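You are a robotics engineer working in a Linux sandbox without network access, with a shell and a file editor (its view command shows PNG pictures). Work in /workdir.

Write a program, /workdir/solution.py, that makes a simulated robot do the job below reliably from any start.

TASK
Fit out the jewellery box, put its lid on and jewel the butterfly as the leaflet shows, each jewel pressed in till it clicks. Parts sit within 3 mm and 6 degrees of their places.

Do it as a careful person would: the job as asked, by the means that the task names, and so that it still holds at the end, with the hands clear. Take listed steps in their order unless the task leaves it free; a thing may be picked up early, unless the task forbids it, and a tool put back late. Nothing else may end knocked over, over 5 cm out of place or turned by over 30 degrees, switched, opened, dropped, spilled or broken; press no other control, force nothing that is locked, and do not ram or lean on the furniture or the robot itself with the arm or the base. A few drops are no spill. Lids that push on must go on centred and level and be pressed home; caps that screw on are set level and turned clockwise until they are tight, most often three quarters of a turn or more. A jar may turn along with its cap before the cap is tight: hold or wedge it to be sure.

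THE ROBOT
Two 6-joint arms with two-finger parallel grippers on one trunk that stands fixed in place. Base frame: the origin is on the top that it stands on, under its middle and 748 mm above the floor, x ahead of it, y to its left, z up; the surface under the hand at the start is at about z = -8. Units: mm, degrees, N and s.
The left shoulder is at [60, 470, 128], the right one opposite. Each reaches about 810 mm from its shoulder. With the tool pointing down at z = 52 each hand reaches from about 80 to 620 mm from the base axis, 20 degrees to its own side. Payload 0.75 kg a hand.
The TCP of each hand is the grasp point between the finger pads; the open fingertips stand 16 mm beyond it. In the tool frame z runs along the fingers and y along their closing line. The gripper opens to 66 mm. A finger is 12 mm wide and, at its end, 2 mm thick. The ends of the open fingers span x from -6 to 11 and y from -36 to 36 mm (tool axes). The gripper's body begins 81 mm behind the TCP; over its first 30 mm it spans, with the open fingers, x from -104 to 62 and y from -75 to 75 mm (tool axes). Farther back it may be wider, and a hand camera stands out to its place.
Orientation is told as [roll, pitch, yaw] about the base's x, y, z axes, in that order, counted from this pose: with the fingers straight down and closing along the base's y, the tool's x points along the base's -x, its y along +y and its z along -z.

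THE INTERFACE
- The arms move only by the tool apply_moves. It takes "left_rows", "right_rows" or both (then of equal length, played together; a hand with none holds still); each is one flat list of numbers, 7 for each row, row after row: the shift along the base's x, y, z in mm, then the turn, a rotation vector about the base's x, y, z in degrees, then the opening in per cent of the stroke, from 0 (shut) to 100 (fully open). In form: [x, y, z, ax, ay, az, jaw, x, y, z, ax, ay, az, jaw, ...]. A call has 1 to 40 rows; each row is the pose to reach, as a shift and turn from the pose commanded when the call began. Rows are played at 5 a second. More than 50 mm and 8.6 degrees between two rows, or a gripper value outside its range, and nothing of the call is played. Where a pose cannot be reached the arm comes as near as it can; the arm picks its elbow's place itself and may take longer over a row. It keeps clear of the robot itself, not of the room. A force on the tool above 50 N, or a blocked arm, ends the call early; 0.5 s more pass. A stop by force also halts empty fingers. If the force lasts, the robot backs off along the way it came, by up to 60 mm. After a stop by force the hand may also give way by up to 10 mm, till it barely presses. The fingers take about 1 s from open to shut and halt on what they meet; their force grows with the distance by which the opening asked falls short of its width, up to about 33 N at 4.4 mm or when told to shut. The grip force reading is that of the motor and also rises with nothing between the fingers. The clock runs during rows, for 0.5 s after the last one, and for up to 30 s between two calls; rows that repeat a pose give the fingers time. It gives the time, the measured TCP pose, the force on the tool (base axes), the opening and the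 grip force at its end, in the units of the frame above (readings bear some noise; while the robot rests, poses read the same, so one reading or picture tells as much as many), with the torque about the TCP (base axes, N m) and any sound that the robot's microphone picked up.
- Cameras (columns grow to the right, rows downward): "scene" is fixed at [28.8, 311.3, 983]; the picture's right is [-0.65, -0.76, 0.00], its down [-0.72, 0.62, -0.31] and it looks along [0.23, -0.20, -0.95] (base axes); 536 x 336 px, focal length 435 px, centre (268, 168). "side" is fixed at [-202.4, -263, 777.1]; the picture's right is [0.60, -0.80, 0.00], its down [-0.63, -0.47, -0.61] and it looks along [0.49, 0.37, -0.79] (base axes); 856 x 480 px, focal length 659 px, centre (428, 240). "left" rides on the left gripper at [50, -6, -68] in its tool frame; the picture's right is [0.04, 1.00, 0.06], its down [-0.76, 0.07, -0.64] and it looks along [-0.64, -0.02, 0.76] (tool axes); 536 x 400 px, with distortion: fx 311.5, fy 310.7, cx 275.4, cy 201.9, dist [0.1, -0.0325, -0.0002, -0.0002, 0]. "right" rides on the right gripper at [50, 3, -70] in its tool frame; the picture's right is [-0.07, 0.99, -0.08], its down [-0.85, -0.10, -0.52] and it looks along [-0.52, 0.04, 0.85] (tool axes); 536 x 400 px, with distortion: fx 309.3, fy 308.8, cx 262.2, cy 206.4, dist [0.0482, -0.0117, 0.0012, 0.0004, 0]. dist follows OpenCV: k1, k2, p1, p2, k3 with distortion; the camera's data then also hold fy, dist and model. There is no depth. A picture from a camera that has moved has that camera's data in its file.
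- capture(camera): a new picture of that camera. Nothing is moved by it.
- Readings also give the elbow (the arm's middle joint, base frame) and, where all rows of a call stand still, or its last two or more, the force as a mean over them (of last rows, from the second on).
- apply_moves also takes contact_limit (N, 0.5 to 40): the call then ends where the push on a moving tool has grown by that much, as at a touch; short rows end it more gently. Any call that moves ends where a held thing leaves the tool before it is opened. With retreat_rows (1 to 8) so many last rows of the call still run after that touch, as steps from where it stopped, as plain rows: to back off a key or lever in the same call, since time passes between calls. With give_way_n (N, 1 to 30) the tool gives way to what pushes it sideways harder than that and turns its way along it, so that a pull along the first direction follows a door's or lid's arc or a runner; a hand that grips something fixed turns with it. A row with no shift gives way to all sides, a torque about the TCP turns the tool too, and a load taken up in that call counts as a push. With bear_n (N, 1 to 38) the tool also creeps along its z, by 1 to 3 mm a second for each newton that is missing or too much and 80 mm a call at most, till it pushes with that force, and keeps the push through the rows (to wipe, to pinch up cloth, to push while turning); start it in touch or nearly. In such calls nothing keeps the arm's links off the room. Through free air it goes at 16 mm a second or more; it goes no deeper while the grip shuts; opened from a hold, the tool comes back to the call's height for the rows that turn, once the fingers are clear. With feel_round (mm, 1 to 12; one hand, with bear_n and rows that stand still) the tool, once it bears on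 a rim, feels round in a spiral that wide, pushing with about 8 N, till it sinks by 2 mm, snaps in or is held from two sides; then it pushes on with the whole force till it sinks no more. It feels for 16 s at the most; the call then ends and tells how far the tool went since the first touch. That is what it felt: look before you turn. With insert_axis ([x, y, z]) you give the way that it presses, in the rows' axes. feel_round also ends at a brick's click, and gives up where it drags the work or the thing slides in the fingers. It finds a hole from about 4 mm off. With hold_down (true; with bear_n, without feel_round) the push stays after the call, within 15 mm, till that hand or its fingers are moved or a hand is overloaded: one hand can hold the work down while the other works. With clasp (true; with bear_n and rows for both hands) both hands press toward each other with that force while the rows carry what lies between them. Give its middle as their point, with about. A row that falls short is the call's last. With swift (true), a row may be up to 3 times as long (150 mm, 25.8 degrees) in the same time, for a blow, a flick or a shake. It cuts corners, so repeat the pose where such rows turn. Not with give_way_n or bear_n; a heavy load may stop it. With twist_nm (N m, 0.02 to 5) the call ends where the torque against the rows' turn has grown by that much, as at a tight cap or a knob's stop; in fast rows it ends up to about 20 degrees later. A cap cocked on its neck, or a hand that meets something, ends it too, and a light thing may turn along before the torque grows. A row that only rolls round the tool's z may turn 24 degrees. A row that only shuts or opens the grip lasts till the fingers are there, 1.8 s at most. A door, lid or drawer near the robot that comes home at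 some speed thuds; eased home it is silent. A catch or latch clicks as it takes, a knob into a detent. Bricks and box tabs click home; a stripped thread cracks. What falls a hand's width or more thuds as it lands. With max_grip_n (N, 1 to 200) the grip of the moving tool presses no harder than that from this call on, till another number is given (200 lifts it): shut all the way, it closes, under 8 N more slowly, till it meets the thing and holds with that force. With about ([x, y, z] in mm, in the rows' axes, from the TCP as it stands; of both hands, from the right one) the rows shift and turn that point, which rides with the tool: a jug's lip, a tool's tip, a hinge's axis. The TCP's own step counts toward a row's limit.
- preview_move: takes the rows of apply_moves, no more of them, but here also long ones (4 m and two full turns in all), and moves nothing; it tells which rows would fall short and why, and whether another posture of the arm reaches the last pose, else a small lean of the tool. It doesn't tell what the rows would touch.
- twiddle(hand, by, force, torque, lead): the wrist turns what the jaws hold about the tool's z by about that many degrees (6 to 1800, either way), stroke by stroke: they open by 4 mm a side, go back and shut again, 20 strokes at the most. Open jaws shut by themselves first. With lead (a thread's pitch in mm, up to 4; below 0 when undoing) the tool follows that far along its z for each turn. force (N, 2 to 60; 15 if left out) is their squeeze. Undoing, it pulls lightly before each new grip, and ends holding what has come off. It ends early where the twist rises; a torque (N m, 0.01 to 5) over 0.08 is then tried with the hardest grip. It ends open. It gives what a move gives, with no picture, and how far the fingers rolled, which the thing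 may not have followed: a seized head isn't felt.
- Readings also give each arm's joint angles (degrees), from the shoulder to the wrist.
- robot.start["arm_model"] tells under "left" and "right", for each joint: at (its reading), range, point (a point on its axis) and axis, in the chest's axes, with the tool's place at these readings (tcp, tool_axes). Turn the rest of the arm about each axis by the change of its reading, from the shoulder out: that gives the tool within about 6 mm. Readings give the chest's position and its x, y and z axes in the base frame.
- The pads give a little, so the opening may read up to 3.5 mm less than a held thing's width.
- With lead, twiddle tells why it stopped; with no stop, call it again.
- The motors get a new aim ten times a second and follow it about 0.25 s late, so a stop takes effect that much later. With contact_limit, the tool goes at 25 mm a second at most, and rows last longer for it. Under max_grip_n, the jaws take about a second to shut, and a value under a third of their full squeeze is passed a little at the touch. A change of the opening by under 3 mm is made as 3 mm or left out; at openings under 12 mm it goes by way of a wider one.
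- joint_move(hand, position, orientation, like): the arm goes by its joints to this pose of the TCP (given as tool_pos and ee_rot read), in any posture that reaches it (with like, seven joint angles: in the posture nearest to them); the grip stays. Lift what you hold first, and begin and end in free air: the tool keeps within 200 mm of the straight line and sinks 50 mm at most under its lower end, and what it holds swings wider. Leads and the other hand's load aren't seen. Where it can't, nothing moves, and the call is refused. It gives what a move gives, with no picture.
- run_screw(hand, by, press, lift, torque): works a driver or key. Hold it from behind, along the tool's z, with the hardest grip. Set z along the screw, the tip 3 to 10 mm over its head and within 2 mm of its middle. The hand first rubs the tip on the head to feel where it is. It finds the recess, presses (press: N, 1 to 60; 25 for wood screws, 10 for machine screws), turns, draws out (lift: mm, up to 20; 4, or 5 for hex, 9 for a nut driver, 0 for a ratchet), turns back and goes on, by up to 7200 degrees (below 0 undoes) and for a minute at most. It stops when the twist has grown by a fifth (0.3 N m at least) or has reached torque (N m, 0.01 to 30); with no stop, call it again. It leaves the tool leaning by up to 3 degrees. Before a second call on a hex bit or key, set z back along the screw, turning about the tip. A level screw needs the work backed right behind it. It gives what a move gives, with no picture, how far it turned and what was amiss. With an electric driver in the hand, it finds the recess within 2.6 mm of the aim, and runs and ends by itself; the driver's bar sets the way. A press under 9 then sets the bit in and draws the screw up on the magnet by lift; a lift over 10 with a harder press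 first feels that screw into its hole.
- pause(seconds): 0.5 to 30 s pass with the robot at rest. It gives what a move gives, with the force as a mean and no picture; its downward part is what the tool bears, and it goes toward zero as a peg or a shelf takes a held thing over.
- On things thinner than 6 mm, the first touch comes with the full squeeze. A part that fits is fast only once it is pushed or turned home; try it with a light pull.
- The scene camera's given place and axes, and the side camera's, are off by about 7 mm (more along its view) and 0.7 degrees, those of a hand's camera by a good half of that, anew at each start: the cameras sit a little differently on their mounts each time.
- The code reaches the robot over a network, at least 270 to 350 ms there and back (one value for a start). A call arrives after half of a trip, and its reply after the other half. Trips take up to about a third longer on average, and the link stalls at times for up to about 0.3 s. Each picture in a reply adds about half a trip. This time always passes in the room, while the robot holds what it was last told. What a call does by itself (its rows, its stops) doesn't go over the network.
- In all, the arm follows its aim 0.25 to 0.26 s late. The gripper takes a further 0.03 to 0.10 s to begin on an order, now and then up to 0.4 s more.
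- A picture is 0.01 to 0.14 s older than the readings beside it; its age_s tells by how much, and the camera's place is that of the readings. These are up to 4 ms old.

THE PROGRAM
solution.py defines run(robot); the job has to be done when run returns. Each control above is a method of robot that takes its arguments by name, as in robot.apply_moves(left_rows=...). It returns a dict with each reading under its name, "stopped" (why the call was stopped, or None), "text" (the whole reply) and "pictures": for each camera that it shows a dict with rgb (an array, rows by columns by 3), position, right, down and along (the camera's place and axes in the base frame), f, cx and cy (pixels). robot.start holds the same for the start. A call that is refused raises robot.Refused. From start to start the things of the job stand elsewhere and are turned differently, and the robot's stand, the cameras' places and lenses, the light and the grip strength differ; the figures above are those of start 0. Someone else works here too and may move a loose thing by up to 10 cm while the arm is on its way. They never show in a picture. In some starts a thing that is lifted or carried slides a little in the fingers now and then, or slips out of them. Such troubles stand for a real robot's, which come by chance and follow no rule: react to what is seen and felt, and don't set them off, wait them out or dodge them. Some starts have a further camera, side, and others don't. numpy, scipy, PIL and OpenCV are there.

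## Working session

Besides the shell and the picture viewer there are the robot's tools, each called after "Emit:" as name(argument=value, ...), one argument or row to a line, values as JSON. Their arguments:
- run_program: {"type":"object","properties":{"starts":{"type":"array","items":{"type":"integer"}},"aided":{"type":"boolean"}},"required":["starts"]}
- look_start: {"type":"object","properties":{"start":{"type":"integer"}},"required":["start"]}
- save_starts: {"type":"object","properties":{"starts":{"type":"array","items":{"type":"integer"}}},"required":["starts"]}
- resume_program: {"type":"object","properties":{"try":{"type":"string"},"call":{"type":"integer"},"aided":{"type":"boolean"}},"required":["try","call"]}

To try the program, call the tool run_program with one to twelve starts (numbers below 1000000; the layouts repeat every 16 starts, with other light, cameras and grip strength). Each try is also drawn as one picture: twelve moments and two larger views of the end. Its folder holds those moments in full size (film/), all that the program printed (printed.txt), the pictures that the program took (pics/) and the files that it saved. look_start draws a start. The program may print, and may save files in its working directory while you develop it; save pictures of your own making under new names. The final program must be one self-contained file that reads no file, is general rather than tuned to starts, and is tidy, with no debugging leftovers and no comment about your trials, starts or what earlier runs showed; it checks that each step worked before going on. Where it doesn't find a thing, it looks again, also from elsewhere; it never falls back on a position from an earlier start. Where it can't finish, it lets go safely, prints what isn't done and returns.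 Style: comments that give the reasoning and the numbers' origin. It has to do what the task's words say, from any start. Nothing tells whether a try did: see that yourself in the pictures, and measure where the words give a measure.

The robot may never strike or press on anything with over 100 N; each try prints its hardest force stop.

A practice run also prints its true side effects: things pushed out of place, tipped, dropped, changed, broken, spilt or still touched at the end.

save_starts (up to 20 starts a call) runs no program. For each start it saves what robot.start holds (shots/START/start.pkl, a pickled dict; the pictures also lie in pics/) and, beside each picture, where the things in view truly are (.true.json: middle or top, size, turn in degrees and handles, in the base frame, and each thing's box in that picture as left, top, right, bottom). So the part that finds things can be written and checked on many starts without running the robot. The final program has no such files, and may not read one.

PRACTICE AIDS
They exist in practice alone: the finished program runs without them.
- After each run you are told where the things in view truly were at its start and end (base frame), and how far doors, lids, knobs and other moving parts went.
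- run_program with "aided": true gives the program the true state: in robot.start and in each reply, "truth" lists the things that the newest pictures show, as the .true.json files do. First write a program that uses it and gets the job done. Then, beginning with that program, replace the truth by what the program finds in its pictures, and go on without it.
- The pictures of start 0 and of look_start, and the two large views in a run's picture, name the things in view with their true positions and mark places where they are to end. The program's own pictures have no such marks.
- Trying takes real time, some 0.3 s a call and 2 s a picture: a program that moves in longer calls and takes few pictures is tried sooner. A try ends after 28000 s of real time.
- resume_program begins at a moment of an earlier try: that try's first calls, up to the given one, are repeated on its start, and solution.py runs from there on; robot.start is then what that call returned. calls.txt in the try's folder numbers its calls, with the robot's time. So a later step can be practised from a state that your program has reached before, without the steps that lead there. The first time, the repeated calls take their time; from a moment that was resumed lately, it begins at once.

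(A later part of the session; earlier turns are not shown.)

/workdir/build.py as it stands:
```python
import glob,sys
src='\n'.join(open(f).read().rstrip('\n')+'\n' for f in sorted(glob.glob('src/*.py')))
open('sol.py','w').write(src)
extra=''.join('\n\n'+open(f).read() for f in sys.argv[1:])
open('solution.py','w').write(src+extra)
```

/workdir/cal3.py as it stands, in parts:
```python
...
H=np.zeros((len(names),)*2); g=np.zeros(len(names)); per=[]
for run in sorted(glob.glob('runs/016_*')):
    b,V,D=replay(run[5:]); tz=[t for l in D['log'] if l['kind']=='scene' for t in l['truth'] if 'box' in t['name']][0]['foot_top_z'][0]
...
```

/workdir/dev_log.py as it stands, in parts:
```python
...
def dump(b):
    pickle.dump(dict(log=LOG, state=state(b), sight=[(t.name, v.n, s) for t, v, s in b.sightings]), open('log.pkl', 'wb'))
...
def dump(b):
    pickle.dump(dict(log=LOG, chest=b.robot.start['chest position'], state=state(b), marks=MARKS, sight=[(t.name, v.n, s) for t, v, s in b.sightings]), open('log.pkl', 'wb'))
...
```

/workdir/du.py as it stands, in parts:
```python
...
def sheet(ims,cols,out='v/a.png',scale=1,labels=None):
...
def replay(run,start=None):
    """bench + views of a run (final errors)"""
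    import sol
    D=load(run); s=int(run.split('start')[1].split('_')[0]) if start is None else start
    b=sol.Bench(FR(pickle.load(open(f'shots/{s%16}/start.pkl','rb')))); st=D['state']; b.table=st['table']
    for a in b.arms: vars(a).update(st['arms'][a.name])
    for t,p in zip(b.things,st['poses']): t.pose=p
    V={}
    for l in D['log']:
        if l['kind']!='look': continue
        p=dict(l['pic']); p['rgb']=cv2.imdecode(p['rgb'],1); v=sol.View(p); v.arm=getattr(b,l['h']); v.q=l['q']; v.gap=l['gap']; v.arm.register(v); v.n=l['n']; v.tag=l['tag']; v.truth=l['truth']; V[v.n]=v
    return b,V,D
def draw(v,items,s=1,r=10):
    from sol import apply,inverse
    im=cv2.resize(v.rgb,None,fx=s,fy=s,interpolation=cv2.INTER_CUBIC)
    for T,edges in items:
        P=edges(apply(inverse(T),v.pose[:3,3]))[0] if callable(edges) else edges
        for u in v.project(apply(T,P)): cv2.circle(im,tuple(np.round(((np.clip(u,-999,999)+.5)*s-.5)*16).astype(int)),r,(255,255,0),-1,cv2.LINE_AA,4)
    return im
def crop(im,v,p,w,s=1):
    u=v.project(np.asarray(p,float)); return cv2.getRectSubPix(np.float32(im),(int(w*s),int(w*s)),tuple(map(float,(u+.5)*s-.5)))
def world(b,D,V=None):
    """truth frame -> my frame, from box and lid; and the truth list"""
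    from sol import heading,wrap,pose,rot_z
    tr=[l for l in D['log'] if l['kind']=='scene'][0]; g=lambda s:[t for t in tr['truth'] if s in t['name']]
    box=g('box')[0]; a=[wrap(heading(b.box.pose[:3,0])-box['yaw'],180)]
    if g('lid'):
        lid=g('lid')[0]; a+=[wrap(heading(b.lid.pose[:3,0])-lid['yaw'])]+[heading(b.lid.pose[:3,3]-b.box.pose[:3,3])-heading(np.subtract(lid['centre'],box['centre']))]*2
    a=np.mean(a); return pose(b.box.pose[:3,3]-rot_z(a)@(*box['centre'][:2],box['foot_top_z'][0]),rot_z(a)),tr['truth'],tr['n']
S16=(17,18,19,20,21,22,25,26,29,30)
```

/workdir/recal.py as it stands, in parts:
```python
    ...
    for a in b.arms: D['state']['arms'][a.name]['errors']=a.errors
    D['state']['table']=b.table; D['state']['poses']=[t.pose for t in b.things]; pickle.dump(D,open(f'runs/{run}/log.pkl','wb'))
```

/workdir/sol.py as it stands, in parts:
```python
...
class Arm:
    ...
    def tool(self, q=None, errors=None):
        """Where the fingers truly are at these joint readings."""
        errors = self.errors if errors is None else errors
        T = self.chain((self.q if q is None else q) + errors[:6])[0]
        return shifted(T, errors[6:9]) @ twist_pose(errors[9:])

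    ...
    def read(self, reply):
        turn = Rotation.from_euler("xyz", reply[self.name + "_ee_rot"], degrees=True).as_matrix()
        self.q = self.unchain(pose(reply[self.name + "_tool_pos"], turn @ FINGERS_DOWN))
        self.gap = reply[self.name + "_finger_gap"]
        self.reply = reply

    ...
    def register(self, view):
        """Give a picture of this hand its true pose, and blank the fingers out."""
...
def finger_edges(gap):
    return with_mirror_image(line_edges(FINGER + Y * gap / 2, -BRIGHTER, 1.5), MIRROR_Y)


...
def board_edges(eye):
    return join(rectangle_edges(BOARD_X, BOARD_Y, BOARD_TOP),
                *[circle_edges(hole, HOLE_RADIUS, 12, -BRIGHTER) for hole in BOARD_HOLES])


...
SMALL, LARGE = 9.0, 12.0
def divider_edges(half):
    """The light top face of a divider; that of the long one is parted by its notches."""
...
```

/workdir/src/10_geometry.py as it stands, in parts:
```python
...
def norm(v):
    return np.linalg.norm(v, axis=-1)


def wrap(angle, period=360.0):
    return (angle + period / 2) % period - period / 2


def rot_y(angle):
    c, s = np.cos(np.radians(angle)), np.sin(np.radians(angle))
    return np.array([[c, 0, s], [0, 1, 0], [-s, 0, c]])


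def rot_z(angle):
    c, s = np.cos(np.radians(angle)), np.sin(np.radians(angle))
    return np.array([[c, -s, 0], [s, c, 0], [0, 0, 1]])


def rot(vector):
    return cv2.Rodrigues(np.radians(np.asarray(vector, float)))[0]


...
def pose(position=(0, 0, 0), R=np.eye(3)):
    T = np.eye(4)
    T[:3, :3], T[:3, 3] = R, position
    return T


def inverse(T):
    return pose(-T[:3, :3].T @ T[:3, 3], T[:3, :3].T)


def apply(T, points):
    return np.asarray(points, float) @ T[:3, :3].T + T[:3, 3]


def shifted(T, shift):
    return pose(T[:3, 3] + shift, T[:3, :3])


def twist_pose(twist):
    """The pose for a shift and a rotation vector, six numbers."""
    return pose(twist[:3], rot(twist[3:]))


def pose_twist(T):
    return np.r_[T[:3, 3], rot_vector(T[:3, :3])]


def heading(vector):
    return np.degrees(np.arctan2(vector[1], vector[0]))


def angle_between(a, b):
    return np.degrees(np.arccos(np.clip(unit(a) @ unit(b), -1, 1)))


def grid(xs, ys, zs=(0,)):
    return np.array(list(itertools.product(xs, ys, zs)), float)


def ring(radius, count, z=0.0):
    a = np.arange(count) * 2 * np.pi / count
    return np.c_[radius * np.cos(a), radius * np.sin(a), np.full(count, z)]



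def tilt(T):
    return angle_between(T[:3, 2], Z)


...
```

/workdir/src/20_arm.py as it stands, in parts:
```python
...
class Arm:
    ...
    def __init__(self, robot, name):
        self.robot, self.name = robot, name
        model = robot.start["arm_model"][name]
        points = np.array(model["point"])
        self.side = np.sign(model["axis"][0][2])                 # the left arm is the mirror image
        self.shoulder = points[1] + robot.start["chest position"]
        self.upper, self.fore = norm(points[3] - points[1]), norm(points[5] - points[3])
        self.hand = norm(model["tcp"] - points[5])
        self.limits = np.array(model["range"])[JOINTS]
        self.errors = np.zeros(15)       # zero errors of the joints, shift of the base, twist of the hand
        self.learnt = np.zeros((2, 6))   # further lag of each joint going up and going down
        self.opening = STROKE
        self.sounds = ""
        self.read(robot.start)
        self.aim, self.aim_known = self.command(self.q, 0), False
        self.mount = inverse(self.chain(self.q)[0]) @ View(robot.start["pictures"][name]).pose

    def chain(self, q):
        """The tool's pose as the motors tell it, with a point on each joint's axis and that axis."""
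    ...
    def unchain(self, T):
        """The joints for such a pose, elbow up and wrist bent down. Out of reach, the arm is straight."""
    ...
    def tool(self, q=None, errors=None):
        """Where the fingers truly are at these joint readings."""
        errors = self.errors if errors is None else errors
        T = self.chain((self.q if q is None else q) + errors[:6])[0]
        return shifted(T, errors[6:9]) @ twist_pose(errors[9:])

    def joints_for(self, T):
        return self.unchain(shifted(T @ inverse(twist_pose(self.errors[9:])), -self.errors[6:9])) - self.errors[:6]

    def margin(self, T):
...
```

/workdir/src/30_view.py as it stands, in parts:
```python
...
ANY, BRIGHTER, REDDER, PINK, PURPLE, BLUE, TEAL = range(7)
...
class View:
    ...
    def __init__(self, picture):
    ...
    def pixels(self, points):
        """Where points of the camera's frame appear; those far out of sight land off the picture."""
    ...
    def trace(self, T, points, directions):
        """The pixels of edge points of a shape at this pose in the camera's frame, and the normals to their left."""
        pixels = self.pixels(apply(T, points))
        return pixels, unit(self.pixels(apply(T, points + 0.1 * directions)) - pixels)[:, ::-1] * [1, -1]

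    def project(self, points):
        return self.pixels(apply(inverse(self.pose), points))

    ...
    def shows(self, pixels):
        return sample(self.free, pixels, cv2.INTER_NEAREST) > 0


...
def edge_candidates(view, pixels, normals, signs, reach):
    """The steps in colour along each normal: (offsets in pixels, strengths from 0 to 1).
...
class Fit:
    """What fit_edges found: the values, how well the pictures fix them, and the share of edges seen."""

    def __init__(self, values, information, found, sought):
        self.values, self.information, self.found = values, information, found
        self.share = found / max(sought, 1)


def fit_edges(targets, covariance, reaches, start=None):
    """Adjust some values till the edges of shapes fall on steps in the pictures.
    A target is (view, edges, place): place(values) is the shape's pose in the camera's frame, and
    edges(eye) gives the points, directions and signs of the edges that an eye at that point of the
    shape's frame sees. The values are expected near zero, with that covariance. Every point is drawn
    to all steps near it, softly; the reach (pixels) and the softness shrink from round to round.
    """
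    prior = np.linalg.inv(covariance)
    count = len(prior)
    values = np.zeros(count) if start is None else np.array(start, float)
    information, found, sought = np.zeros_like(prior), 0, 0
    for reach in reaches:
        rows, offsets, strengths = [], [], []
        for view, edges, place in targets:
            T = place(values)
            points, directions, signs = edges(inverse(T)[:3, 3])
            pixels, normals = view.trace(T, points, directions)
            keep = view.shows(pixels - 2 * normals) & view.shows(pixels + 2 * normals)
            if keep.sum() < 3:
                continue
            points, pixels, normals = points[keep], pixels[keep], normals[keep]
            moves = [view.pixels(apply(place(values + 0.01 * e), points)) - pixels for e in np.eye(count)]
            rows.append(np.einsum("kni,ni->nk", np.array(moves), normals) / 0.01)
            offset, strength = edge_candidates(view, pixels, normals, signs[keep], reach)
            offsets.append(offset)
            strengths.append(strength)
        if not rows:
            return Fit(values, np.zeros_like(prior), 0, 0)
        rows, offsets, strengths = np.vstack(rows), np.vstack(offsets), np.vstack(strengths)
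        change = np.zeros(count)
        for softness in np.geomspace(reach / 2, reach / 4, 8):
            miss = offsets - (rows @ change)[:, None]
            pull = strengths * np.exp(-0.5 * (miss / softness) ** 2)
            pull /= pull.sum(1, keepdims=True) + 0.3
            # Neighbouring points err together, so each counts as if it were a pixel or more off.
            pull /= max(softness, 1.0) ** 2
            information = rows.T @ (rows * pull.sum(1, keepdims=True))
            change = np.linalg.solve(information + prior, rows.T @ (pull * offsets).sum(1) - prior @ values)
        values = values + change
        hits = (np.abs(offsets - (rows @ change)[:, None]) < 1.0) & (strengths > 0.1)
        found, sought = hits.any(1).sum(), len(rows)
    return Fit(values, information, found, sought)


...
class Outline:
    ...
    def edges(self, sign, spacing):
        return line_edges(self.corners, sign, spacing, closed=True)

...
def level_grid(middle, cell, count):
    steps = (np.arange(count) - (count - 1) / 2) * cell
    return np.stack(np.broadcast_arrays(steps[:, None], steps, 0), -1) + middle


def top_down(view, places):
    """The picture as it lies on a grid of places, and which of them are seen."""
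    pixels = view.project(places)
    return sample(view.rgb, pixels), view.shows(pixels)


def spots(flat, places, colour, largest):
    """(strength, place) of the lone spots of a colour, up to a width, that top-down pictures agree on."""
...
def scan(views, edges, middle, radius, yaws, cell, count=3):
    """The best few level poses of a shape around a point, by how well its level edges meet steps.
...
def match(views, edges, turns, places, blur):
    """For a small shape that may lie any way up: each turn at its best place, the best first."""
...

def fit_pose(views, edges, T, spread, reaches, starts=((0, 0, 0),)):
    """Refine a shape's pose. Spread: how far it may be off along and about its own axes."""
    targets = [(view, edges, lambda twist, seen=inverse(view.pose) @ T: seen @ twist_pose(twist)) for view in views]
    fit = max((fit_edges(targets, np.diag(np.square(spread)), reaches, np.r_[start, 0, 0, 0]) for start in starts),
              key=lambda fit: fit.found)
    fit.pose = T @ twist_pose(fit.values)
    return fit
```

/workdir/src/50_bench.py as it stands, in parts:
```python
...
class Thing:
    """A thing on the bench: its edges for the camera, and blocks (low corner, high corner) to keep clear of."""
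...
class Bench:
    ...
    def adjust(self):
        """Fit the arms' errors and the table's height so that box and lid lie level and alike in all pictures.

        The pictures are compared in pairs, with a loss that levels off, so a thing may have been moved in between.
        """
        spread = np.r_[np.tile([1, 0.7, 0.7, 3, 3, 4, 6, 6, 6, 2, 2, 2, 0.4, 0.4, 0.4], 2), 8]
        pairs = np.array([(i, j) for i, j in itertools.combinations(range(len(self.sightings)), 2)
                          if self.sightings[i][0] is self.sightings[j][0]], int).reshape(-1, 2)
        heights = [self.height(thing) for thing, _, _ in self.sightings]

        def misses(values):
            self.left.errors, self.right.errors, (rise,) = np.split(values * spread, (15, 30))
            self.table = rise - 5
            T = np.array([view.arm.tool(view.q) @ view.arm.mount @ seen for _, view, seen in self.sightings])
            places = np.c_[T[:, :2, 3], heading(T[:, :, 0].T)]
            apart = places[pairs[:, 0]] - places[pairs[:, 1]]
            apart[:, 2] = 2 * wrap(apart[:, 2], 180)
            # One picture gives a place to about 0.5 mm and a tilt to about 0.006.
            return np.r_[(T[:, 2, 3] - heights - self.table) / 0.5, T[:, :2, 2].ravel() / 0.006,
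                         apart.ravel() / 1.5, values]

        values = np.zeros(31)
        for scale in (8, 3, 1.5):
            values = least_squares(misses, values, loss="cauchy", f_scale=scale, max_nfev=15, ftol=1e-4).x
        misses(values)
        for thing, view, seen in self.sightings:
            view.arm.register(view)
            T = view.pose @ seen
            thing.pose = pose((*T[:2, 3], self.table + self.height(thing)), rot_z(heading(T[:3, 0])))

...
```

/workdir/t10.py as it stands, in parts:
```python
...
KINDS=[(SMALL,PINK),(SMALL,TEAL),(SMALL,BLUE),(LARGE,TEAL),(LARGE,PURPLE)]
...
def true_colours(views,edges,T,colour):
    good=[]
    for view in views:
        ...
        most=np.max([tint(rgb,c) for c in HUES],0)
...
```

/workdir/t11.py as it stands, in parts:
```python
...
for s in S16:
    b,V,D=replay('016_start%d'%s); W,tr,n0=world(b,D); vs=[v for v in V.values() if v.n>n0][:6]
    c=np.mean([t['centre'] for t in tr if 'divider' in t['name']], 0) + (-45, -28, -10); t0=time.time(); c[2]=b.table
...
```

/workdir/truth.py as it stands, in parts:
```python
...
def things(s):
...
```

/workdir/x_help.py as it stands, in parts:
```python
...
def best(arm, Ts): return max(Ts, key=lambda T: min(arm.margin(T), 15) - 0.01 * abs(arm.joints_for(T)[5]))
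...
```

```bash
cd /workdir && export OMP_NUM_THREADS=1 && python3 - <<'E'
s=open('src/50_bench.py').read()
s=s.replace('''            values = least_squares(misses, values, loss="cauchy", f_scale=scale, max_nfev=15, ftol=1e-4).x
        misses(values)
''','''            best = least_squares(misses, values, loss="cauchy", f_scale=scale, max_nfev=15, ftol=1e-4)
            values = best.x
        misses(values)
        for arm, slope in zip(self.arms, np.split(best.jac / spread, (15, 30), axis=1)):
            arm.certainty = slope.T @ slope
''')
open('src/50_bench.py','w').write(s)
E
python3 build.py; cat > t12.py <<'E'
from du import *; from sol import *; import sys,time
from scipy.linalg import block_diag
def polish(b,arm,views,things):
    def place(view,k,values):
        x,y,z,yaw=values[15+4*k:][:4]
        return inverse(arm.tool(view.q,arm.errors+values[:15])@arm.mount)@things[k].pose@pose((x,y,z),rot_z(yaw))
    cov=block_diag(np.linalg.inv(arm.certainty),*[np.diag([3,3,.3,2])**2]*len(things))
    f=fit_edges([(v,t.edges,partial(place,v,k)) for v in views for k,t in enumerate(things)],cov,(6,4,3,2,2))
    arm.errors=arm.errors+f.values[:15]
    for t,(x,y,z,yaw) in zip(things,f.values[15:].reshape(-1,4)): t.pose=t.pose@pose((x,y,z),rot_z(yaw))
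    return f
for s in S16[int(sys.argv[1])::2]:
    run='016_start%d'%s; b,V,D=replay(run); W,tr,n0=world(b,D); vs=[v for v in V.values() if v.n>n0][:6]; arm=vs[0].arm
    for n,k,seen in D['sight']:
        v=V[k]; t=getattr(b,n); f=fit_pose([v],t.edges,v.pose@seen,(15,15,15,4,4,4),(4,3,2,2)); b.sightings.append((t,v,inverse(v.pose)@f.pose))
    b.adjust()
    c=np.mean([t['centre'] for t in tr if 'divider' in t['name']], 0) + (-45, -28, -10); c[2]=b.table
    b.board.pose=scan(vs,board_edges(0),c,60,np.arange(-110,-70,2),2)[0][1]; th=[b.board]
    for t in tr:
        if 'divider' in t['name']:
            d=Thing('d',lambda eye,e=divider_edges(t['size'][0]/2):e,[]); d.pose=W@pose(t['centre'],rot_z(t['yaw'])); d.pose[2,3]=b.table+25; d.pose=fit_pose(vs,d.edges,d.pose,(4,4,.01,.01,.01,2),(8,5,3)).pose; d.t=t; th.append(d)
    def check():
        for v in V.values(): v.arm.register(v)
        E=[];Zs=[]
        for t in tr:
            if t['name'].endswith('jewel') and t['tilt']<3:
                p=apply(W,t['centre']); ws=[v for v in V.values() if v.n>n0+12 and v.arm is arm and v.shows(v.project(p+ring(14,8))).all() and angle_between(v.pose[:3,3]-p,Z)<42]
                if len(ws)<3: continue
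                e=partial(jewel_edges,t['size'][0]/2,dict(pink=PINK,purple=PURPLE,blue=BLUE,teal=TEAL)[t['name'].split()[1]])
                p[2]=b.table+10.5+(t['foot_top_z'][0]-tr[0]['foot_top_z'][0]>2)*4.7
                P=np.array([fit_pose([v],e,pose(p),(4,4,.01,.1,.1,.1),(12,8,5,3,2)).pose[:2,3] for v in ws]); E+=list(norm(P-np.median(P,0)))
                Zs.append(fit_pose(ws,e,pose(p),(4,4,4,.1,.1,.1),(12,8,5,3,2)).values[2])
        return 'scatter %.2f %.2f z %.1f+-%.1f'%(np.median(E),np.percentile(E,90),np.mean(Zs),np.std(Zs))
    a=check(); t0=time.time(); f=polish(b,arm,vs,th); t0=time.time()-t0
    print(s,'%.2f'%f.share,f.values[:15],f.values[17::4],'\n    ',a,'->',check(),'%.1fs'%t0)
    D['state']['arms'][arm.name]['errors']=arm.errors; D['state']['poses']=[t.pose for t in b.things]; pickle.dump(D,open(f'runs/{run}/log.pkl','wb'))
E
python3 t12.py 0 > v/o0 & python3 t12.py 1; wait; cat v/o0
```

```text
18 0.85 [ 0.17 -0.07 -0.23  0.08  0.3   0.21  2.48 -0.21 -2.64 -0.21 -0.15 -0.65 -0.07  0.07  0.  ] [0.25 0.16 0.2  0.01] 
     scatter 0.46 0.93 z 1.0+-0.5 -> scatter 0.42 0.91 z 0.8+-0.4 0.5s
20 0.84 [ 0.08  0.11 -0.02 -0.01  0.04  0.1   0.5   0.02 -0.41 -0.03 -0.09 -0.75  0.02  0.05 -0.  ] [ 0.02 -0.05  0.15  0.05] 
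     scatter 0.17 0.48 z 0.5+-0.1 -> scatter 0.25 0.32 z 0.0+-0.3 0.4s
22 0.85 [ 0.05 -0.4   0.1  -0.02  0.16  0.06  0.56  0.39 -4.26 -0.41  0.04 -0.47  0.11  0.04 -0.01] [0.15 0.17 0.2  0.22] 
     scatter 0.70 1.48 z 0.6+-1.6 -> scatter 0.36 0.83 z -2.3+-0.0 0.4s
26 0.88 [-0.1  -0.16 -0.09  0.04  0.02 -0.09 -1.03 -0.74 -2.61 -0.51 -0.11  0.42  0.04  0.19 -0.01] [0.05 0.11 0.3  0.32] 
     scatter 1.22 1.44 z 1.9+-0.1 -> scatter 0.39 0.67 z 0.6+-0.2 0.5s
30 0.84 [ 0.03 -0.12 -0.    0.02 -0.06  0.05  0.27 -1.24 -0.92 -0.14 -0.28  1.25 -0.12  0.05  0.  ] [-0.01  0.28  0.24  0.2 ] 
     scatter 0.38 1.02 z 0.9+-0.3 -> scatter 0.27 0.57 z 0.3+-0.0 0.5s
17 0.89 [ 0.2  -0.14  0.02  0.02  0.09  0.25  2.43 -0.41 -1.68  0.3   0.24 -0.24  0.01 -0.09  0.  ] [0.09 0.11 0.06 0.03] 
     scatter 0.36 0.68 z 0.6+-0.3 -> scatter 0.19 0.49 z 0.4+-0.3 0.5s
19 0.79 [-0.46 -0.41  0.1  -0.08  0.09 -0.55 -4.21  2.37 -3.65 -0.4  -0.29 -0.23  0.02  0.19 -0.01] [0.53 0.15 0.28 0.32] 
     scatter 1.02 1.44 z 2.0+-0.2 -> scatter 0.22 0.50 z 0.4+-0.4 0.4s
21 0.81 [-0.03 -0.15  0.14  0.15 -0.09 -0.04  0.55 -0.43 -0.2  -0.05  0.08  0.68 -0.   -0.06 -0.  ] [-0.    0.17  0.22  0.2 ] 
     scatter 0.35 0.71 z 0.9+-0.6 -> scatter 0.28 0.74 z -0.1+-0.4 0.5s
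25 0.78 [ 0.13  0.06 -0.2   0.    0.2   0.13  1.41 -0.63 -0.59 -0.41  0.08  0.05 -0.04  0.08  0.01] [0.41 0.17 0.18 0.1 ] 
     scatter 0.91 1.97 z 1.5+-0.8 -> scatter 1.01 2.22 z 1.5+-0.8 0.4s
29 0.82 [ 0.    0.09 -0.25 -0.02  0.18 -0.01 -0.16 -0.25 -0.82 -0.25  0.08 -0.15 -0.04  0.09  0.  ] [ 0.1   0.16 -0.01  0.01] 
     scatter 0.30 0.49 z 0.6+-0.4 -> scatter 0.22 0.47 z 0.5+-0.4 0.4s
```

```bash
cd /workdir && export OMP_NUM_THREADS=1 && cat > t13.py <<'E'
from du import *; from sol import *; import sys,time
for s in (25,22):
    run='016_start%d'%s; b,V,D=replay(run); W,tr,n0=world(b,D); arm=b.right; print(arm.errors,pose_twist(arm.mount))
    for v in V.values():
        if v.n<=n0 or v.arm is not arm: continue
        o=[]
        for t in tr:
            if t['name'].endswith('jewel') and t['tilt']<3:
                p=apply(W,t['centre'])
                if not(v.shows(v.project(p+ring(14,8))).all() and angle_between(v.pose[:3,3]-p,Z)<42): continue
                e=partial(jewel_edges,t['size'][0]/2,dict(pink=PINK,purple=PURPLE,blue=BLUE,teal=TEAL)[t['name'].split()[1]])
                p[2]=b.table+10.5+(t['foot_top_z'][0]-tr[0]['foot_top_z'][0]>2)*4.7
                o.append(fit_pose([v],e,pose(p),(4,4,.01,.1,.1,.1),(12,8,5,3,2)).values[:2].round(1))
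        if o: print(v.n,v.q.round(),*o[:6])
    vs=list(V.values())[3:6]
    sheet([draw(v,[(v.pose@inverse(arm.mount),finger_edges(v.gap)[0])]) for v in vs],3,'v/%s.png'%'ab'[s==22])
E
python3 t13.py
```

```text
[ 0.45  0.42 -0.46 -0.87  1.6   2.17  2.25  1.42 -0.71  0.74  0.23  0.33 -0.06  0.26  0.02] [ 47.9    6.46 -66.5  -26.39 -31.49  95.26]
73 [ 43.  13.  86.  20. 101.  22.] [-2.1  0.3] [-2.8  0.1] [-2.3  0.5]
75 [ 43.  22.  69.   4. 102.   1.] [-1.4 -0.3] [-3.1  0. ] [-3.4 -0.8]
77 [ 57.  40.  38.  -7. 112. -27.] [-1.8  0.7] [-2.6 -0.1] [-1.4 -0. ]
79 [ 68.  25.  64.  -5. 103. -34.] [-1.3 -1.9] [-1.1  0.6] [-2.4 -0.4] [-1.7 -0.2] [-1.1 -0.6] [-1.1 -1.3]
81 [ 76.  37.  44. -13. 101. -48.] [-1.1 -0.4] [-1.8 -0.7] [-1.  -0.2]
83 [  70.   42.   38.  -25.   88. -114.] [-0.8  0.3] [-1.2 -0.2] [-1.1 -0.4] [-0.6 -1.1] [-1.4  0.2]
85 [ 75.  32.  81.  -6.  93. -26.] [-1.9 -0. ]
91 [ 71.  48.  50.  -9. 107. -32.] [-1.  -0.3] [-1.4 -0.2] [-1.1  0.3] [-1.2  0.2]
93 [58. 22. 91. 16. 66. -9.] [0.4 2.2] [-1.1  1. ] [-0.5  1.9] [-0.5  2.3]
95 [ 55.  45.  49. -15. 107. -48.] [-1.1  0.6]
107 [ 55.  24.  77.   1.  77. -33.] [-1.8 -0.3] [-1.6  0.9] [-1.8  0.9] [-1.   0.1]
110 [ 57.  47.  36.   1.  95. 149.] [-0.9 -0.2] [-1.2 -0.5] [-1.8 -0.7]
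[-0.49 -0.51 -0.04  0.67  2.01  2.95  1.42 -0.35 -3.75  0.89 -0.02 -1.   -0.04  0.23  0.02] [ 58.49  10.3  -76.37 -30.58 -29.21  88.61]
74 [45.  7. 98. 19. 95. 40.] [-0.5 -0. ] [-1.1  0.1] [-1.3 -1.4]
78 [41. 26. 69. 27. 87. 96.] [ 0.7 -0.4] [-0.1  0.8] [-0.8  0. ] [-0.3 -0.2] [0.3 0.4]
80 [ 53.   5. 100.  28.  72.  81.] [-0.4  0.4] [-0.1  0.1] [0.1 0.6] [-0.4  0.3] [-0.4 -0.4] [-0.1  0.2]
82 [61. 22. 76. 27. 75. 93.] [0.1 1. ] [-0.2  1.2] [-0.5 -0.1] [-0.   0.2] [-0.6  0.1] [-0.3  0.2]
84 [ 56.  21.  77.  18.  58. 127.] [-0.   0.1] [-0.7  0.9] [-1.1  0.1] [-0.6 -0.2] [-1.   0.2] [0.5 0.6]
90 [ 54.   6. 120.  -1.  53.  51.] [0.3 0.8]
115 [ 57.  19.  86.  -1.  73. -33.] [0.4 1.2] [-0.8  1. ] [-0.2  0.4]
117 [ 57.  30.  69.  -1.  80. -34.] [0.8 1.1] [0.7 1.2] [0.2 0.9]
119 [ 54.  33.  63.  -1.  82. -37.] [0.4 0.9] [-0.3  1.6] [-0.4  1.2]
```

View /workdir/v/a.png

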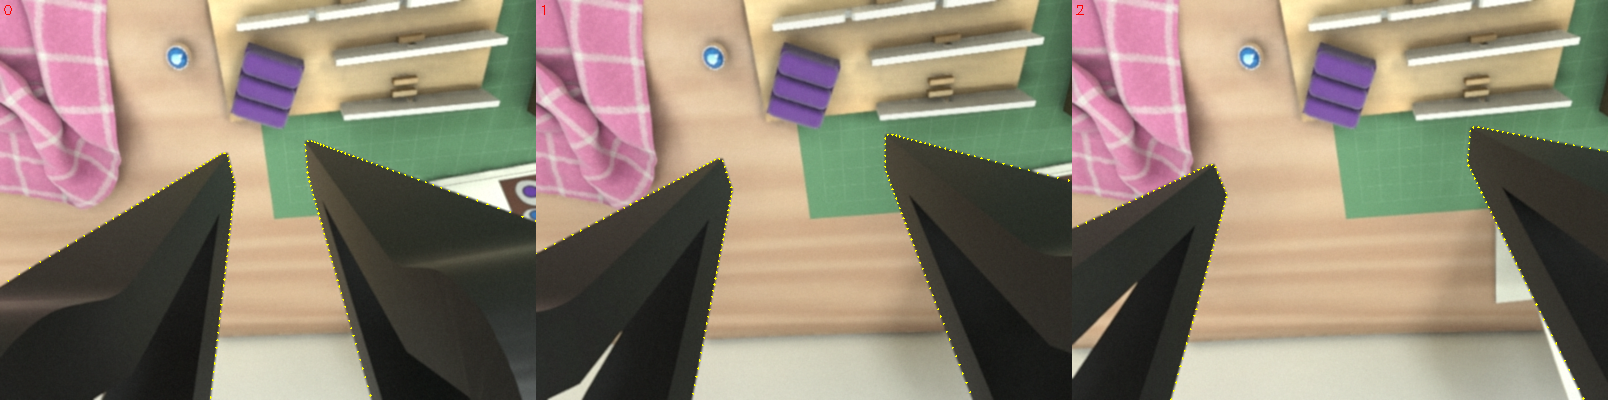

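```bash
cd /workdir && export OMP_NUM_THREADS=1 && cat > cal4.py <<'E'
from du import *; from sol import *; import glob, sol, copy
for run in sorted(glob.glob('runs/016_*')):
    b,V,D=replay(run[5:])
    for arm in b.arms:
        J=[];r=[];own_r=[]
        for n,k,s in D['sight']:
            v=V[k]; t=getattr(b,n); W=t.pose
            if v.arm is not arm: continue
            own=fit_pose([v],t.edges,v.pose@s,(15,15,15,4,4,4),(4,3,2,2)).pose
            if norm((own-W)[:3,3])>6: continue
            if abs(pose_twist(inverse(W)@own)[5])>90: own=own@pose(R=rot_z(180))
            eye=apply(inverse(own),v.pose[:3,3]); P,Dd,S=t.edges(eye); u,nn=v.trace(inverse(v.pose)@own,P,Dd)
            off,st=edge_candidates(v,u,nn,S,2); ok=(st[:,0]>.3)&(abs(off[:,0])<1.3); P,Dd,nn=P[ok],Dd[ok],nn[ok]; obs=u[ok]+nn*off[ok,:1]; own_r+=list(off[ok,0])
            def pr(e=arm.errors,W=W,P=P): return ((v.pixels(apply(inverse(arm.tool(v.q,e)@arm.mount)@W,P))-obs)*nn).sum(1)
            r0=pr(); j=np.zeros((len(P),22+14))
            for i in range(15): j[:,i]=(pr(e=arm.errors+.01*np.eye(15)[i])-r0)/.01
            for i,c in zip((0,1,5,2),(15,16,17,21) if n=='box' else (18,19,20,21)): j[:,c]=(pr(W=W@twist_pose(.01*np.eye(6)[i]))-r0)/.01
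            d=obs-v.centre; j[:,22]=(d*nn).sum(1)*.01; j[:,23:25]=nn; j[:,25]=j[:,22]*(norm(d)/310)**2
            j[:,26:32]=j[:,:6]*(v.q-(60,30,70,0,90,0))*.01
            for i in (0,1): j[:,32+i]=(pr(W=pose(R=rot(.01*np.eye(3)[i]))@W)-r0)/.01
            J.append(j); r.append(r0)
        J=np.vstack(J); r=np.concatenate(r); o=[]
        for on in ([],[22],[22,23,24,25],range(26,32),[32,33]):
            sp=np.r_[1,.7,.7,3,3,4,6,6,6,2,2,2,.4,.4,.4,[50]*7,[1e-3]*14]; sp[list(on)]=2; x0=np.r_[arm.errors,np.zeros(21)]
            x=np.linalg.solve(J.T@J/4+np.diag(sp**-2.),-J.T@r/4-x0/sp**2); o.append('%.2f %s'%((r+J@x).std(),x[list(on)].round(1)))
        print(run[-2:],arm.name[0],'%.2f'%np.std(own_r),*o)
E
python3 cal4.py
```

```text
17 l 0.27 0.41 [] 0.41 [0.1] 0.41 [ 0.1  0.4 -0.1  0.1] 0.39 [-0.  -0.1  0.1  0.  -0.   0.1] 0.41 [ 0. -0.]
17 r 0.32 0.37 [] 0.36 [-0.4] 0.36 [-0.4  0.2  0.5 -0.2] 0.34 [-0.2 -0.4 -0.2  0.1 -0.1 -0. ] 0.36 [-0.3  0.1]
18 l 0.28 0.53 [] 0.52 [-0.7] 0.51 [-0.9 -0.6 -0.9 -0.6] 0.44 [-0.3 -1.2 -0.6  0.6 -0.4 -0.1] 0.42 [ 0.4 -0.1]
18 r 0.32 0.55 [] 0.55 [0.1] 0.53 [-0.   1.1 -0.2  0.1] 0.39 [-0.9  0.2  0.4 -0.5 -0.2 -0. ] 0.53 [ 0.6 -0. ]
19 l 0.33 0.39 [] 0.38 [0.2] 0.38 [0.2 0.1 0.2 0.1] 0.38 [0.1 0.3 0.2 0.1 0.2 0. ] 0.38 [0.  0.1]
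19 r 0.34 0.42 [] 0.42 [-0.5] 0.41 [-0.4 -0.4 -1.1  0.5] 0.41 [ 0.3 -0.2 -0.   0.1 -0.1  0. ] 0.37 [-0.1 -0.5]
20 l 0.32 0.45 [] 0.45 [-0.4] 0.45 [-0.4  0.8 -0.3  0.1] 0.45 [-0.1 -0.1 -0.1  0.   0.  -0. ] 0.43 [ 0.1 -0.1]
20 r 0.28 0.34 [] 0.34 [-0.1] 0.33 [-0.   0.4  0.2  0. ] 0.32 [-0.2 -0.  -0.4 -0.4 -0.5 -0.1] 0.33 [0.1 0.1]
21 l 0.28 0.40 [] 0.40 [-0.3] 0.40 [-0.2 -0.5  0.1  0.1] 0.40 [-0.1 -0.1 -0.1  0.1 -0.  -0. ] 0.33 [ 0.  -0.6]
21 r 0.36 0.43 [] 0.43 [0.1] 0.43 [ 0.1  0.5  0.2 -0.2] 0.41 [-0.5 -0.2 -0.1 -0.   0.1 -0. ] 0.43 [0.1 0.1]
22 l 0.32 0.38 [] 0.38 [0.] 0.37 [0.1 0.4 0.5 0.5] 0.38 [0.1 0.  0.  0.  0.  0. ] 0.38 [ 0. -0.]
22 r 0.32 0.50 [] 0.50 [0.2] 0.50 [ 0.1  0.2 -0.8 -0. ] 0.48 [ 0.2  0.2  0.2 -0.1  0.1 -0. ] 0.39 [-0.1 -0.5]
25 l 0.30 0.66 [] 0.66 [0.4] 0.65 [ 0.3  1.4  0.4 -0.5] 0.62 [-0.3 -0.2  0.1  0.4  0.5  0. ] 0.51 [-0.5  0.4]
25 r 0.35 0.44 [] 0.43 [0.4] 0.42 [ 0.5  0.3  1.2 -0.1] 0.41 [-0.1 -0.3 -0.2 -0.2 -0.2  0.1] 0.41 [ 0.3 -0. ]
26 l 0.28 0.50 [] 0.50 [0.3] 0.50 [ 0.2 -0.2  0.8 -0.6] 0.47 [-0.  -0.3 -0.1 -0.4 -0.1  0.1] 0.40 [-0.1  0.4]
26 r 0.42 0.91 [] 0.91 [0.1] 0.91 [ 0.   0.7 -0.1 -0.3] 0.87 [ 0.1 -1.2 -0.6 -0.2 -0.   0.1] 0.74 [-0.1 -0.8]
29 l 0.28 0.33 [] 0.33 [-0.] 0.33 [ 0.  -0.4 -0.2  0.6] 0.32 [ 0.1  0.  -0.   0.1 -0.1  0. ] 0.31 [0.1 0.2]
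29 r 0.38 0.59 [] 0.59 [0.4] 0.56 [ 0.4 -0.1 -1.5  0.7] 0.43 [ 0.6  0.4  0.4 -0.5  0.3 -0.1] 0.54 [ 1.2 -0.4]
30 l 0.28 0.36 [] 0.36 [0.1] 0.36 [ 0.   0.5 -0.1 -0. ] 0.34 [-0.2 -0.3 -0.1  0.2  0.  -0. ] 0.36 [-0.   0.1]
30 r 0.34 0.42 [] 0.42 [-0.3] 0.40 [-0.2  1.1 -0.6 -0.1] 0.39 [-0.1 -0.  -0.1  0.4 -0.2 -0. ] 0.39 [-0.6 -0.1]
```

```bash
cd /workdir && export OMP_NUM_THREADS=1 && python3 - <<'E'
s=open('src/20_arm.py').read()
s=s.replace('''np.zeros(15)       # zero errors of the joints, shift of the base, twist of the hand''','''np.zeros(18)       # zero errors of the joints, twist of the shoulder, twist of the hand''')
s=s.replace('''        T = self.chain((self.q if q is None else q) + errors[:6])[0]
        return shifted(T, errors[6:9]) @ twist_pose(errors[9:])
''','''        T = shifted(self.chain((self.q if q is None else q) + errors[:6])[0], -self.shoulder)
        return shifted(twist_pose(errors[6:12]) @ T @ twist_pose(errors[12:]), self.shoulder)
''')
s=s.replace('''        return self.unchain(shifted(T @ inverse(twist_pose(self.errors[9:])), -self.errors[6:9])) - self.errors[:6]
''','''        zeros, base, hand = self.errors.reshape(3, 6)
        T = inverse(twist_pose(base)) @ shifted(T, -self.shoulder) @ inverse(twist_pose(hand))
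        return self.unchain(shifted(T, self.shoulder)) - zeros
''')
open('src/20_arm.py','w').write(s)
s=open('src/50_bench.py').read()
s=s.replace('[1, 0.7, 0.7, 3, 3, 4, 6, 6, 6, 2, 2, 2, 0.4, 0.4, 0.4]','[1, 0.5, 0.5, 3, 3, 4, 6, 6, 6, 0.5, 0.5, 0.5, 2, 2, 2, 0.4, 0.4, 0.4]').replace('(15, 30)','(18, 36)').replace('np.zeros(31)','np.zeros(37)')
open('src/50_bench.py','w').write(s)
s=open('du.py').read()
s=s.replace("    for t,p in zip(b.things,st['poses'])","    for a in b.arms:\n        if len(a.errors)==15: a.errors=np.insert(a.errors,9,[0,0,0])\n    for t,p in zip(b.things,st['poses'])")
open('du.py','w').write(s)
s=open('t12.py').read().replace('15+4','18+4').replace(':15]',':18]').replace('[15:]','[18:]').replace('17::4','20::4').replace("f.values[:18],f","arm.errors[[1,2,6,7,8,9,10,12,13,14]],f.values[8].round(1),f")
open('t12.py','w').write(s)
E
python3 build.py; python3 t12.py 0 > v/o0 & python3 t12.py 1; wait; cat v/o0
```

```text
18 0.85 [ 0.57 -0.3   1.49 -1.48 -3.56  0.39 -0.23  1.03  0.04 -0.96] -3.1 [0.21 0.13 0.21 0.05] 
     scatter 0.53 0.98 z 1.1+-0.4 -> scatter 0.57 0.95 z 0.9+-0.3 0.5s
20 0.84 [ 0.07 -0.09  2.96 -1.15 -0.27 -0.1   0.05  1.28 -0.18 -0.17] -0.3 [0.13 0.03 0.2  0.09] 
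     scatter 0.20 0.61 z 0.9+-0.1 -> scatter 0.25 0.34 z 0.1+-0.3 0.5s
22 0.85 [-0.24 -0.05  1.91 -0.57 -2.34  0.3   0.36  1.21 -0.09 -0.91] -3.2 [0.22 0.12 0.06 0.03] 
     scatter 0.41 0.60 z -1.2+-0.0 -> scatter 0.23 0.74 z -2.2+-0.0 0.5s
26 0.90 [-0.61 -0.21  2.28 -0.21 -1.97 -0.03  0.71  1.1   0.07  0.38] -0.2 [0.08 0.04 0.08 0.02] 
     scatter 0.67 0.84 z 1.0+-0.4 -> scatter 0.21 0.55 z 0.3+-0.3 0.5s
30 0.84 [ 0.46 -1.11  1.66 -3.   -3.33  0.79 -0.01  0.91  0.38  0.83] -0.4 [-0.12  0.15  0.06 -0.  ] 
     scatter 0.37 0.73 z 0.6+-0.3 -> scatter 0.23 0.46 z 0.5+-0.3 0.5s
17 0.89 [ 0.34 -0.35  3.49 -3.37 -1.22  0.38 -0.01  1.11  0.28  0.6 ] -0.9 [ 0.05  0.09  0.   -0.04] 
     scatter 0.39 0.66 z 0.2+-0.4 -> scatter 0.12 0.41 z 0.3+-0.3 0.5s
19 0.79 [ 0.13 -0.88  1.1  -0.28 -0.41  0.35  0.68  1.12 -0.27 -0.22] -0.4 [ 0.54  0.1  -0.03 -0.17] 
     scatter 0.38 0.64 z 1.0+-0.2 -> scatter 0.35 0.75 z 0.9+-0.3 0.5s
21 0.81 [ 0.39 -0.23 -0.51  0.11  0.87  0.18 -0.08  1.19  0.3   0.63] -0.7 [-0.04  0.15  0.21  0.17] 
     scatter 0.40 0.88 z 1.2+-0.5 -> scatter 0.27 0.62 z -0.1+-0.5 0.5s
25 0.79 [ 1.02 -0.52  1.95  0.73 -0.36  0.55 -0.17  0.75  0.21  0.26] -0.7 [0.27 0.16 0.19 0.08] 
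     scatter 0.92 1.80 z 1.5+-0.8 -> scatter 0.95 2.19 z 1.1+-1.0 0.5s
29 0.82 [ 0.27 -0.53 -3.39 -1.42 -2.1   0.01 -0.03  0.96  0.02  1.17] -1.3 [0.1  0.17 0.   0.03] 
     scatter 0.50 0.80 z 1.1+-0.4 -> scatter 0.23 0.46 z 0.5+-0.4 0.4s
```

```bash
cd /workdir && export OMP_NUM_THREADS=1 && python3 - <<'E'
s=open('src/30_view.py').read()
s=s[:s.index('def fit_pose(')]+'''def fit_pose(views, edges, T, spread, reaches, starts=((0, 0, 0),)):
    """Refine a shape's pose. Spread: how far it may be off along and about its own axes.

    The arm bends a little with its posture, so the pictures before the last may each be off by a millimetre.
    """
    def place(k, values):
        slip = values[6 + 2 * k:][:2] if k < len(views) - 1 else (0, 0)
        return shifted(seen[k] @ twist_pose(values[:6]), (*slip, 0))

    seen = [inverse(view.pose) @ T for view in views]
    targets = [(view, edges, partial(place, k)) for k, view in enumerate(views)]
    spread = np.r_[spread, np.full(2 * len(views) - 2, 0.5)]
    fit = max((fit_edges(targets, np.diag(spread ** 2), reaches, np.r_[start, np.zeros(len(spread) - len(start))])
               for start in starts), key=lambda fit: fit.found)
    fit.pose = T @ twist_pose(fit.values[:6])
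    return fit
'''
s=s.replace('''def __init__(self, values, information, found, sought):
        self.values, self.information, self.found = values, information, found''','''def __init__(self, values, found, sought):
        self.values, self.found = values, found''').replace('the values, how well the pictures fix them, and the share','the values, and the number and the share').replace('information, found, sought = np.zeros_like(prior), 0, 0\n    for','for').replace('Fit(values, np.zeros_like(prior), 0, 0)','Fit(values, 0, 0)').replace('''        hits = (np.abs(offsets - (rows @ change)[:, None]) < 1.0) & (strengths > 0.1)
        found, sought = hits.any(1).sum(), len(rows)
    return Fit(values, information, found, sought)''','''    hits = (np.abs(offsets - (rows @ change)[:, None]) < 1.0) & (strengths > 0.1)
    return Fit(values, hits.any(1).sum(), len(rows))''')
open('src/30_view.py','w').write(s)
E
python3 build.py; cat > t7.py <<'E'
from du import *; from sol import *; import sys,time
from t10 import true_colours,KINDS
COL=dict(pink=PINK,purple=PURPLE,blue=BLUE,teal=TEAL)
rng=np.random.default_rng(0)
def recognise(vs,p,kinds):
    out=[]; g=np.arange(-7.5,8,1.5); places=grid(g,g,(-7,-5,-3,-.5))+p
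    for r,c in kinds:
        e=partial(jewel_edges,r,c)
        for t,sp in ((0,.1),(44 if r==SMALL else 34,3),(68,5),(93,2),(180,.1)):
            for T in match(vs,e,[rot_z(y)@rot_y(t) for y in range(0,360,20 if t%180 else 360)],places,.8)[:2]:
                f=fit_pose(vs,e,T,(3,3,2,10 if t%180 else .1,sp,.1),(6,4,3,2,2)); f.kind=r,c; f.t=t; f.col=true_colours(vs,e,f.pose,c); f.q=f.share*f.col; out.append(f)
    return sorted(out,key=lambda f:-f.q)
for s in S16[int(sys.argv[1])::2]:
    b,V,D=replay('016_start%d'%s); W,tr,n0=world(b,D)
    for t in tr:
        if t['name'].endswith('jewel'):
            p=apply(W,t['centre']); vs=[v for v in V.values() if v.n>n0+11 and norm(v.project(p)-(268,135))<35]
            if len(vs)<2: continue
            t0=time.time(); c=COL[t['name'].split()[1]]; R=SMALL if 'small' in t['name'] else LARGE
            out=recognise(vs[:int(sys.argv[2])],np.r_[p[:2]+rng.uniform(-4,4,2),b.table+16],KINDS); f=out[0]; o=[g for g in out if (abs(tilt(g.pose)-tilt(f.pose))>25 or g.kind[0]!=f.kind[0] or (g.kind!=f.kind and f.t<170))][0]
            print(s,t['name'][:-6],t['tilt'],'->',f.kind==(R,c),f.t,'tilt %.0f'%tilt(f.pose),'z %.1f'%(f.pose[2,3]-b.table),'%.2f %.2f'%(f.share,f.col),'| next',o.kind,'%.0f %.2f %.2f'%(tilt(o.pose),o.share,o.col),'| up %.2f'%max(g.q for g in out if g.t==0),'%.1fs'%(time.time()-t0))
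E
python3 t7.py 0 2 > v/o0 & python3 t7.py 1 2; wait; cat v/o0
```

```text
18 large teal 0 -> True 0 tilt 0 z 10.4 0.89 0.95 | next (12.0, 6) 25 0.67 0.99 | up 0.84 3.0s
18 small blue 93 -> True 93 tilt 96 z 8.1 0.85 0.79 | next (12.0, 6) 180 0.45 0.96 | up 0.13 3.0s
18 small teal 0 -> True 0 tilt 0 z 14.6 0.85 0.86 | next (9.0, 6) 42 0.62 0.90 | up 0.72 3.0s
20 small pink 0 -> True 0 tilt 0 z 10.2 1.00 0.99 | next (9.0, 3) 37 0.65 0.97 | up 0.99 2.8s
20 large purple 0 -> True 0 tilt 0 z 14.6 0.97 0.99 | next (12.0, 4) 33 0.59 0.88 | up 0.96 2.8s
22 small pink 0 -> True 0 tilt 0 z 12.3 1.00 0.99 | next (9.0, 3) 51 0.76 0.97 | up 0.99 2.8s
22 small blue 93 -> True 93 tilt 95 z 8.6 0.76 0.75 | next (9.0, 3) 180 0.54 0.91 | up 0.06 2.8s
22 large purple 180 -> False 180 tilt 180 z 11.3 0.98 0.99 | next (9.0, 3) 180 0.29 0.99 | up 0.05 2.8s
22 small teal 0 -> True 0 tilt 0 z 12.2 1.00 0.99 | next (9.0, 6) 50 0.79 0.98 | up 0.99 2.8s
26 large teal 0 -> True 0 tilt 0 z 11.5 0.99 0.94 | next (12.0, 6) 93 0.65 0.84 | up 0.93 2.8s
26 small pink 44 -> True 44 tilt 43 z 9.9 0.97 0.98 | next (12.0, 6) 180 0.54 0.78 | up 0.36 2.8s
26 small blue 0 -> True 0 tilt 0 z 17.6 0.94 0.86 | next (9.0, 5) 43 0.62 0.96 | up 0.80 2.8s
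26 small teal 0 -> True 0 tilt 0 z 15.6 0.93 0.98 | next (9.0, 6) 40 0.64 0.89 | up 0.91 2.7s
30 large teal 0 -> True 0 tilt 0 z 15.9 0.90 0.98 | next (12.0, 6) 30 0.65 0.85 | up 0.88 2.7s
30 small blue 0 -> True 0 tilt 0 z 16.3 0.92 0.98 | next (9.0, 5) 40 0.69 0.88 | up 0.90 2.7s
30 small blue 93 -> True 93 tilt 93 z 8.5 0.83 0.78 | next (9.0, 3) 180 0.56 0.94 | up 0.11 2.8s
30 large purple 33 -> True 34 tilt 34 z 10.7 0.92 0.99 | next (12.0, 4) 75 0.63 0.81 | up 0.38 2.9s
17 large teal 0 -> True 0 tilt 0 z 10.6 0.98 0.98 | next (12.0, 6) 28 0.61 0.93 | up 0.95 3.0s
17 small pink 93 -> True 93 tilt 93 z 9.5 0.91 0.91 | next (9.0, 3) 180 0.70 0.87 | up 0.09 3.0s
17 small blue 0 -> True 0 tilt 0 z 11.4 1.00 0.99 | next (9.0, 5) 59 0.83 0.97 | up 0.99 3.0s
17 large purple 38 -> True 34 tilt 38 z 11.2 0.92 0.99 | next (12.0, 4) 92 0.65 0.70 | up 0.31 3.1s
19 large teal 0 -> True 0 tilt 0 z 14.9 0.82 0.78 | next (12.0, 6) 68 0.58 0.88 | up 0.64 2.8s
19 small blue 0 -> True 0 tilt 0 z 16.3 0.95 0.68 | next (9.0, 3) 180 0.82 0.57 | up 0.64 2.9s
19 small teal 0 -> True 0 tilt 0 z 16.1 0.89 0.87 | next (9.0, 6) 48 0.64 0.84 | up 0.77 2.8s
21 small pink 0 -> True 0 tilt 0 z 14.8 0.91 0.99 | next (9.0, 3) 38 0.62 0.93 | up 0.90 2.8s
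21 large purple 0 -> True 0 tilt 0 z 13.6 0.92 0.95 | next (12.0, 4) 59 0.56 0.68 | up 0.87 2.8s
25 small pink 180 -> True 180 tilt 180 z 11.1 0.94 0.99 | next (12.0, 6) 180 0.34 0.99 | up 0.04 2.8s
25 small blue 0 -> True 0 tilt 0 z 17.1 0.94 0.86 | next (9.0, 5) 42 0.55 0.94 | up 0.81 2.8s
25 small teal 0 -> True 0 tilt 0 z 16.4 0.91 0.98 | next (9.0, 6) 41 0.63 0.92 | up 0.89 2.8s
```

```bash
cd /workdir && export OMP_NUM_THREADS=1 && cat > t14.py <<'E'
from du import *; from sol import *; import sys,time
ims=[]
for s in S16:
    b,V,D=replay('016_start%d'%s); W,tr,n0=world(b,D); sv=[v for v in V.values() if v.n>n0][:6]
    t=[t for t in tr if 'pad' in t['name']][0]; p=apply(W,t['centre'])
    places=level_grid((*b.board.pose[:2,3],b.table+28),3,180); flat=[top_down(v,places) for v in sv]; C=sorted(spots(flat,places,PURPLE,80),key=lambda c:-c[0])
    vs=[v for v in V.values() if v.n>n0+11 and norm(v.project(p)-(268,135))<35][:2]; t0=time.time(); g=np.arange(-10,11,2.5); c=C[0][1]; out=[]
    for R in (np.eye(3),rot_y(90),rot(X*90),rot_y(180)):
        Ts=match(vs,pad_edges,[rot_z(y)@R for y in range(0,180 if R[2,2]**2>.5 else 360,10)],grid(g,g,(-12,-6,-1,5))+c,1.5)
        out.append(max((fit_pose(vs,pad_edges,T,(4,4,4,10,10,10),(14,10,6,4,2,2)) for T in Ts[:4]),key=lambda f:f.share))
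    f=out[0]; print(s,np.round([k for k,_ in C[:3]],2),(c-p)[:2],'|',f.pose[:3,3]-p,'tilt %d %.1f'%(t['tilt'],tilt(f.pose)),'yaw %.1f'%wrap(heading(f.pose[:3,0])-t['yaw'],180),np.array([f.share for f in out]),'%.1fs'%(time.time()-t0))
    ims.append(crop(draw(vs[1],[(f.pose,pad_edges)],2,14),vs[1],p,170,2))
sheet(ims,5)
E
python3 t14.py
```

```text
17 [0.68 0.34 0.2 ] [ 3.65 -1.1 ] | [ 1.23 -0.45  1.25] tilt 0 0.4 yaw 0.2 [0.89 0.52 0.5  0.76] 1.3s
18 [0.59 0.25 0.22] [1.01 1.36] | [-1.05  1.09  0.15] tilt 0 0.4 yaw -0.0 [0.72 0.44 0.49 0.72] 1.2s
19 [0.73 0.28 0.25] [ 0.66 -0.26] | [-0.34 -0.92  0.5 ] tilt 0 0.4 yaw -0.3 [0.8  0.47 0.45 0.86] 1.3s
20 [0.49 0.33 0.28] [-2.77  0.62] | [2.01 0.05 0.78] tilt 18 18.4 yaw -0.3 [0.92 0.5  0.44 0.81] 1.2s
21 [0.56 0.25 0.22] [ 1.72 -0.95] | [-0.24  0.53 -0.08] tilt 0 0.4 yaw -0.1 [0.86 0.5  0.43 0.76] 1.2s
22 [0.71 0.33 0.09] [-2.31 -1.63] | [-0.92 -0.98  0.23] tilt 16 15.2 yaw -1.1 [0.77 0.52 0.43 0.74] 1.3s
25 [0.67 0.29 0.26] [-1.01  1.49] | [-1.7  -0.05  0.68] tilt 0 0.4 yaw 0.2 [0.81 0.51 0.44 0.77] 1.3s
26 [0.79 0.29 0.29] [3.59 0.57] | [1.61 0.54 0.54] tilt 0 0.6 yaw -1.0 [0.9  0.53 0.44 0.85] 1.2s
29 [0.55 0.12 0.11] [1.43 4.36] | [1.91 0.02 0.33] tilt 19 17.7 yaw 0.3 [0.79 0.46 0.45 0.66] 1.2s
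30 [0.64 0.33 0.24] [0.94 2.91] | [ 1.43 -1.63  1.59] tilt 0 1.0 yaw -9.6 [0.87 0.5  0.34 0.79] 1.2s
```

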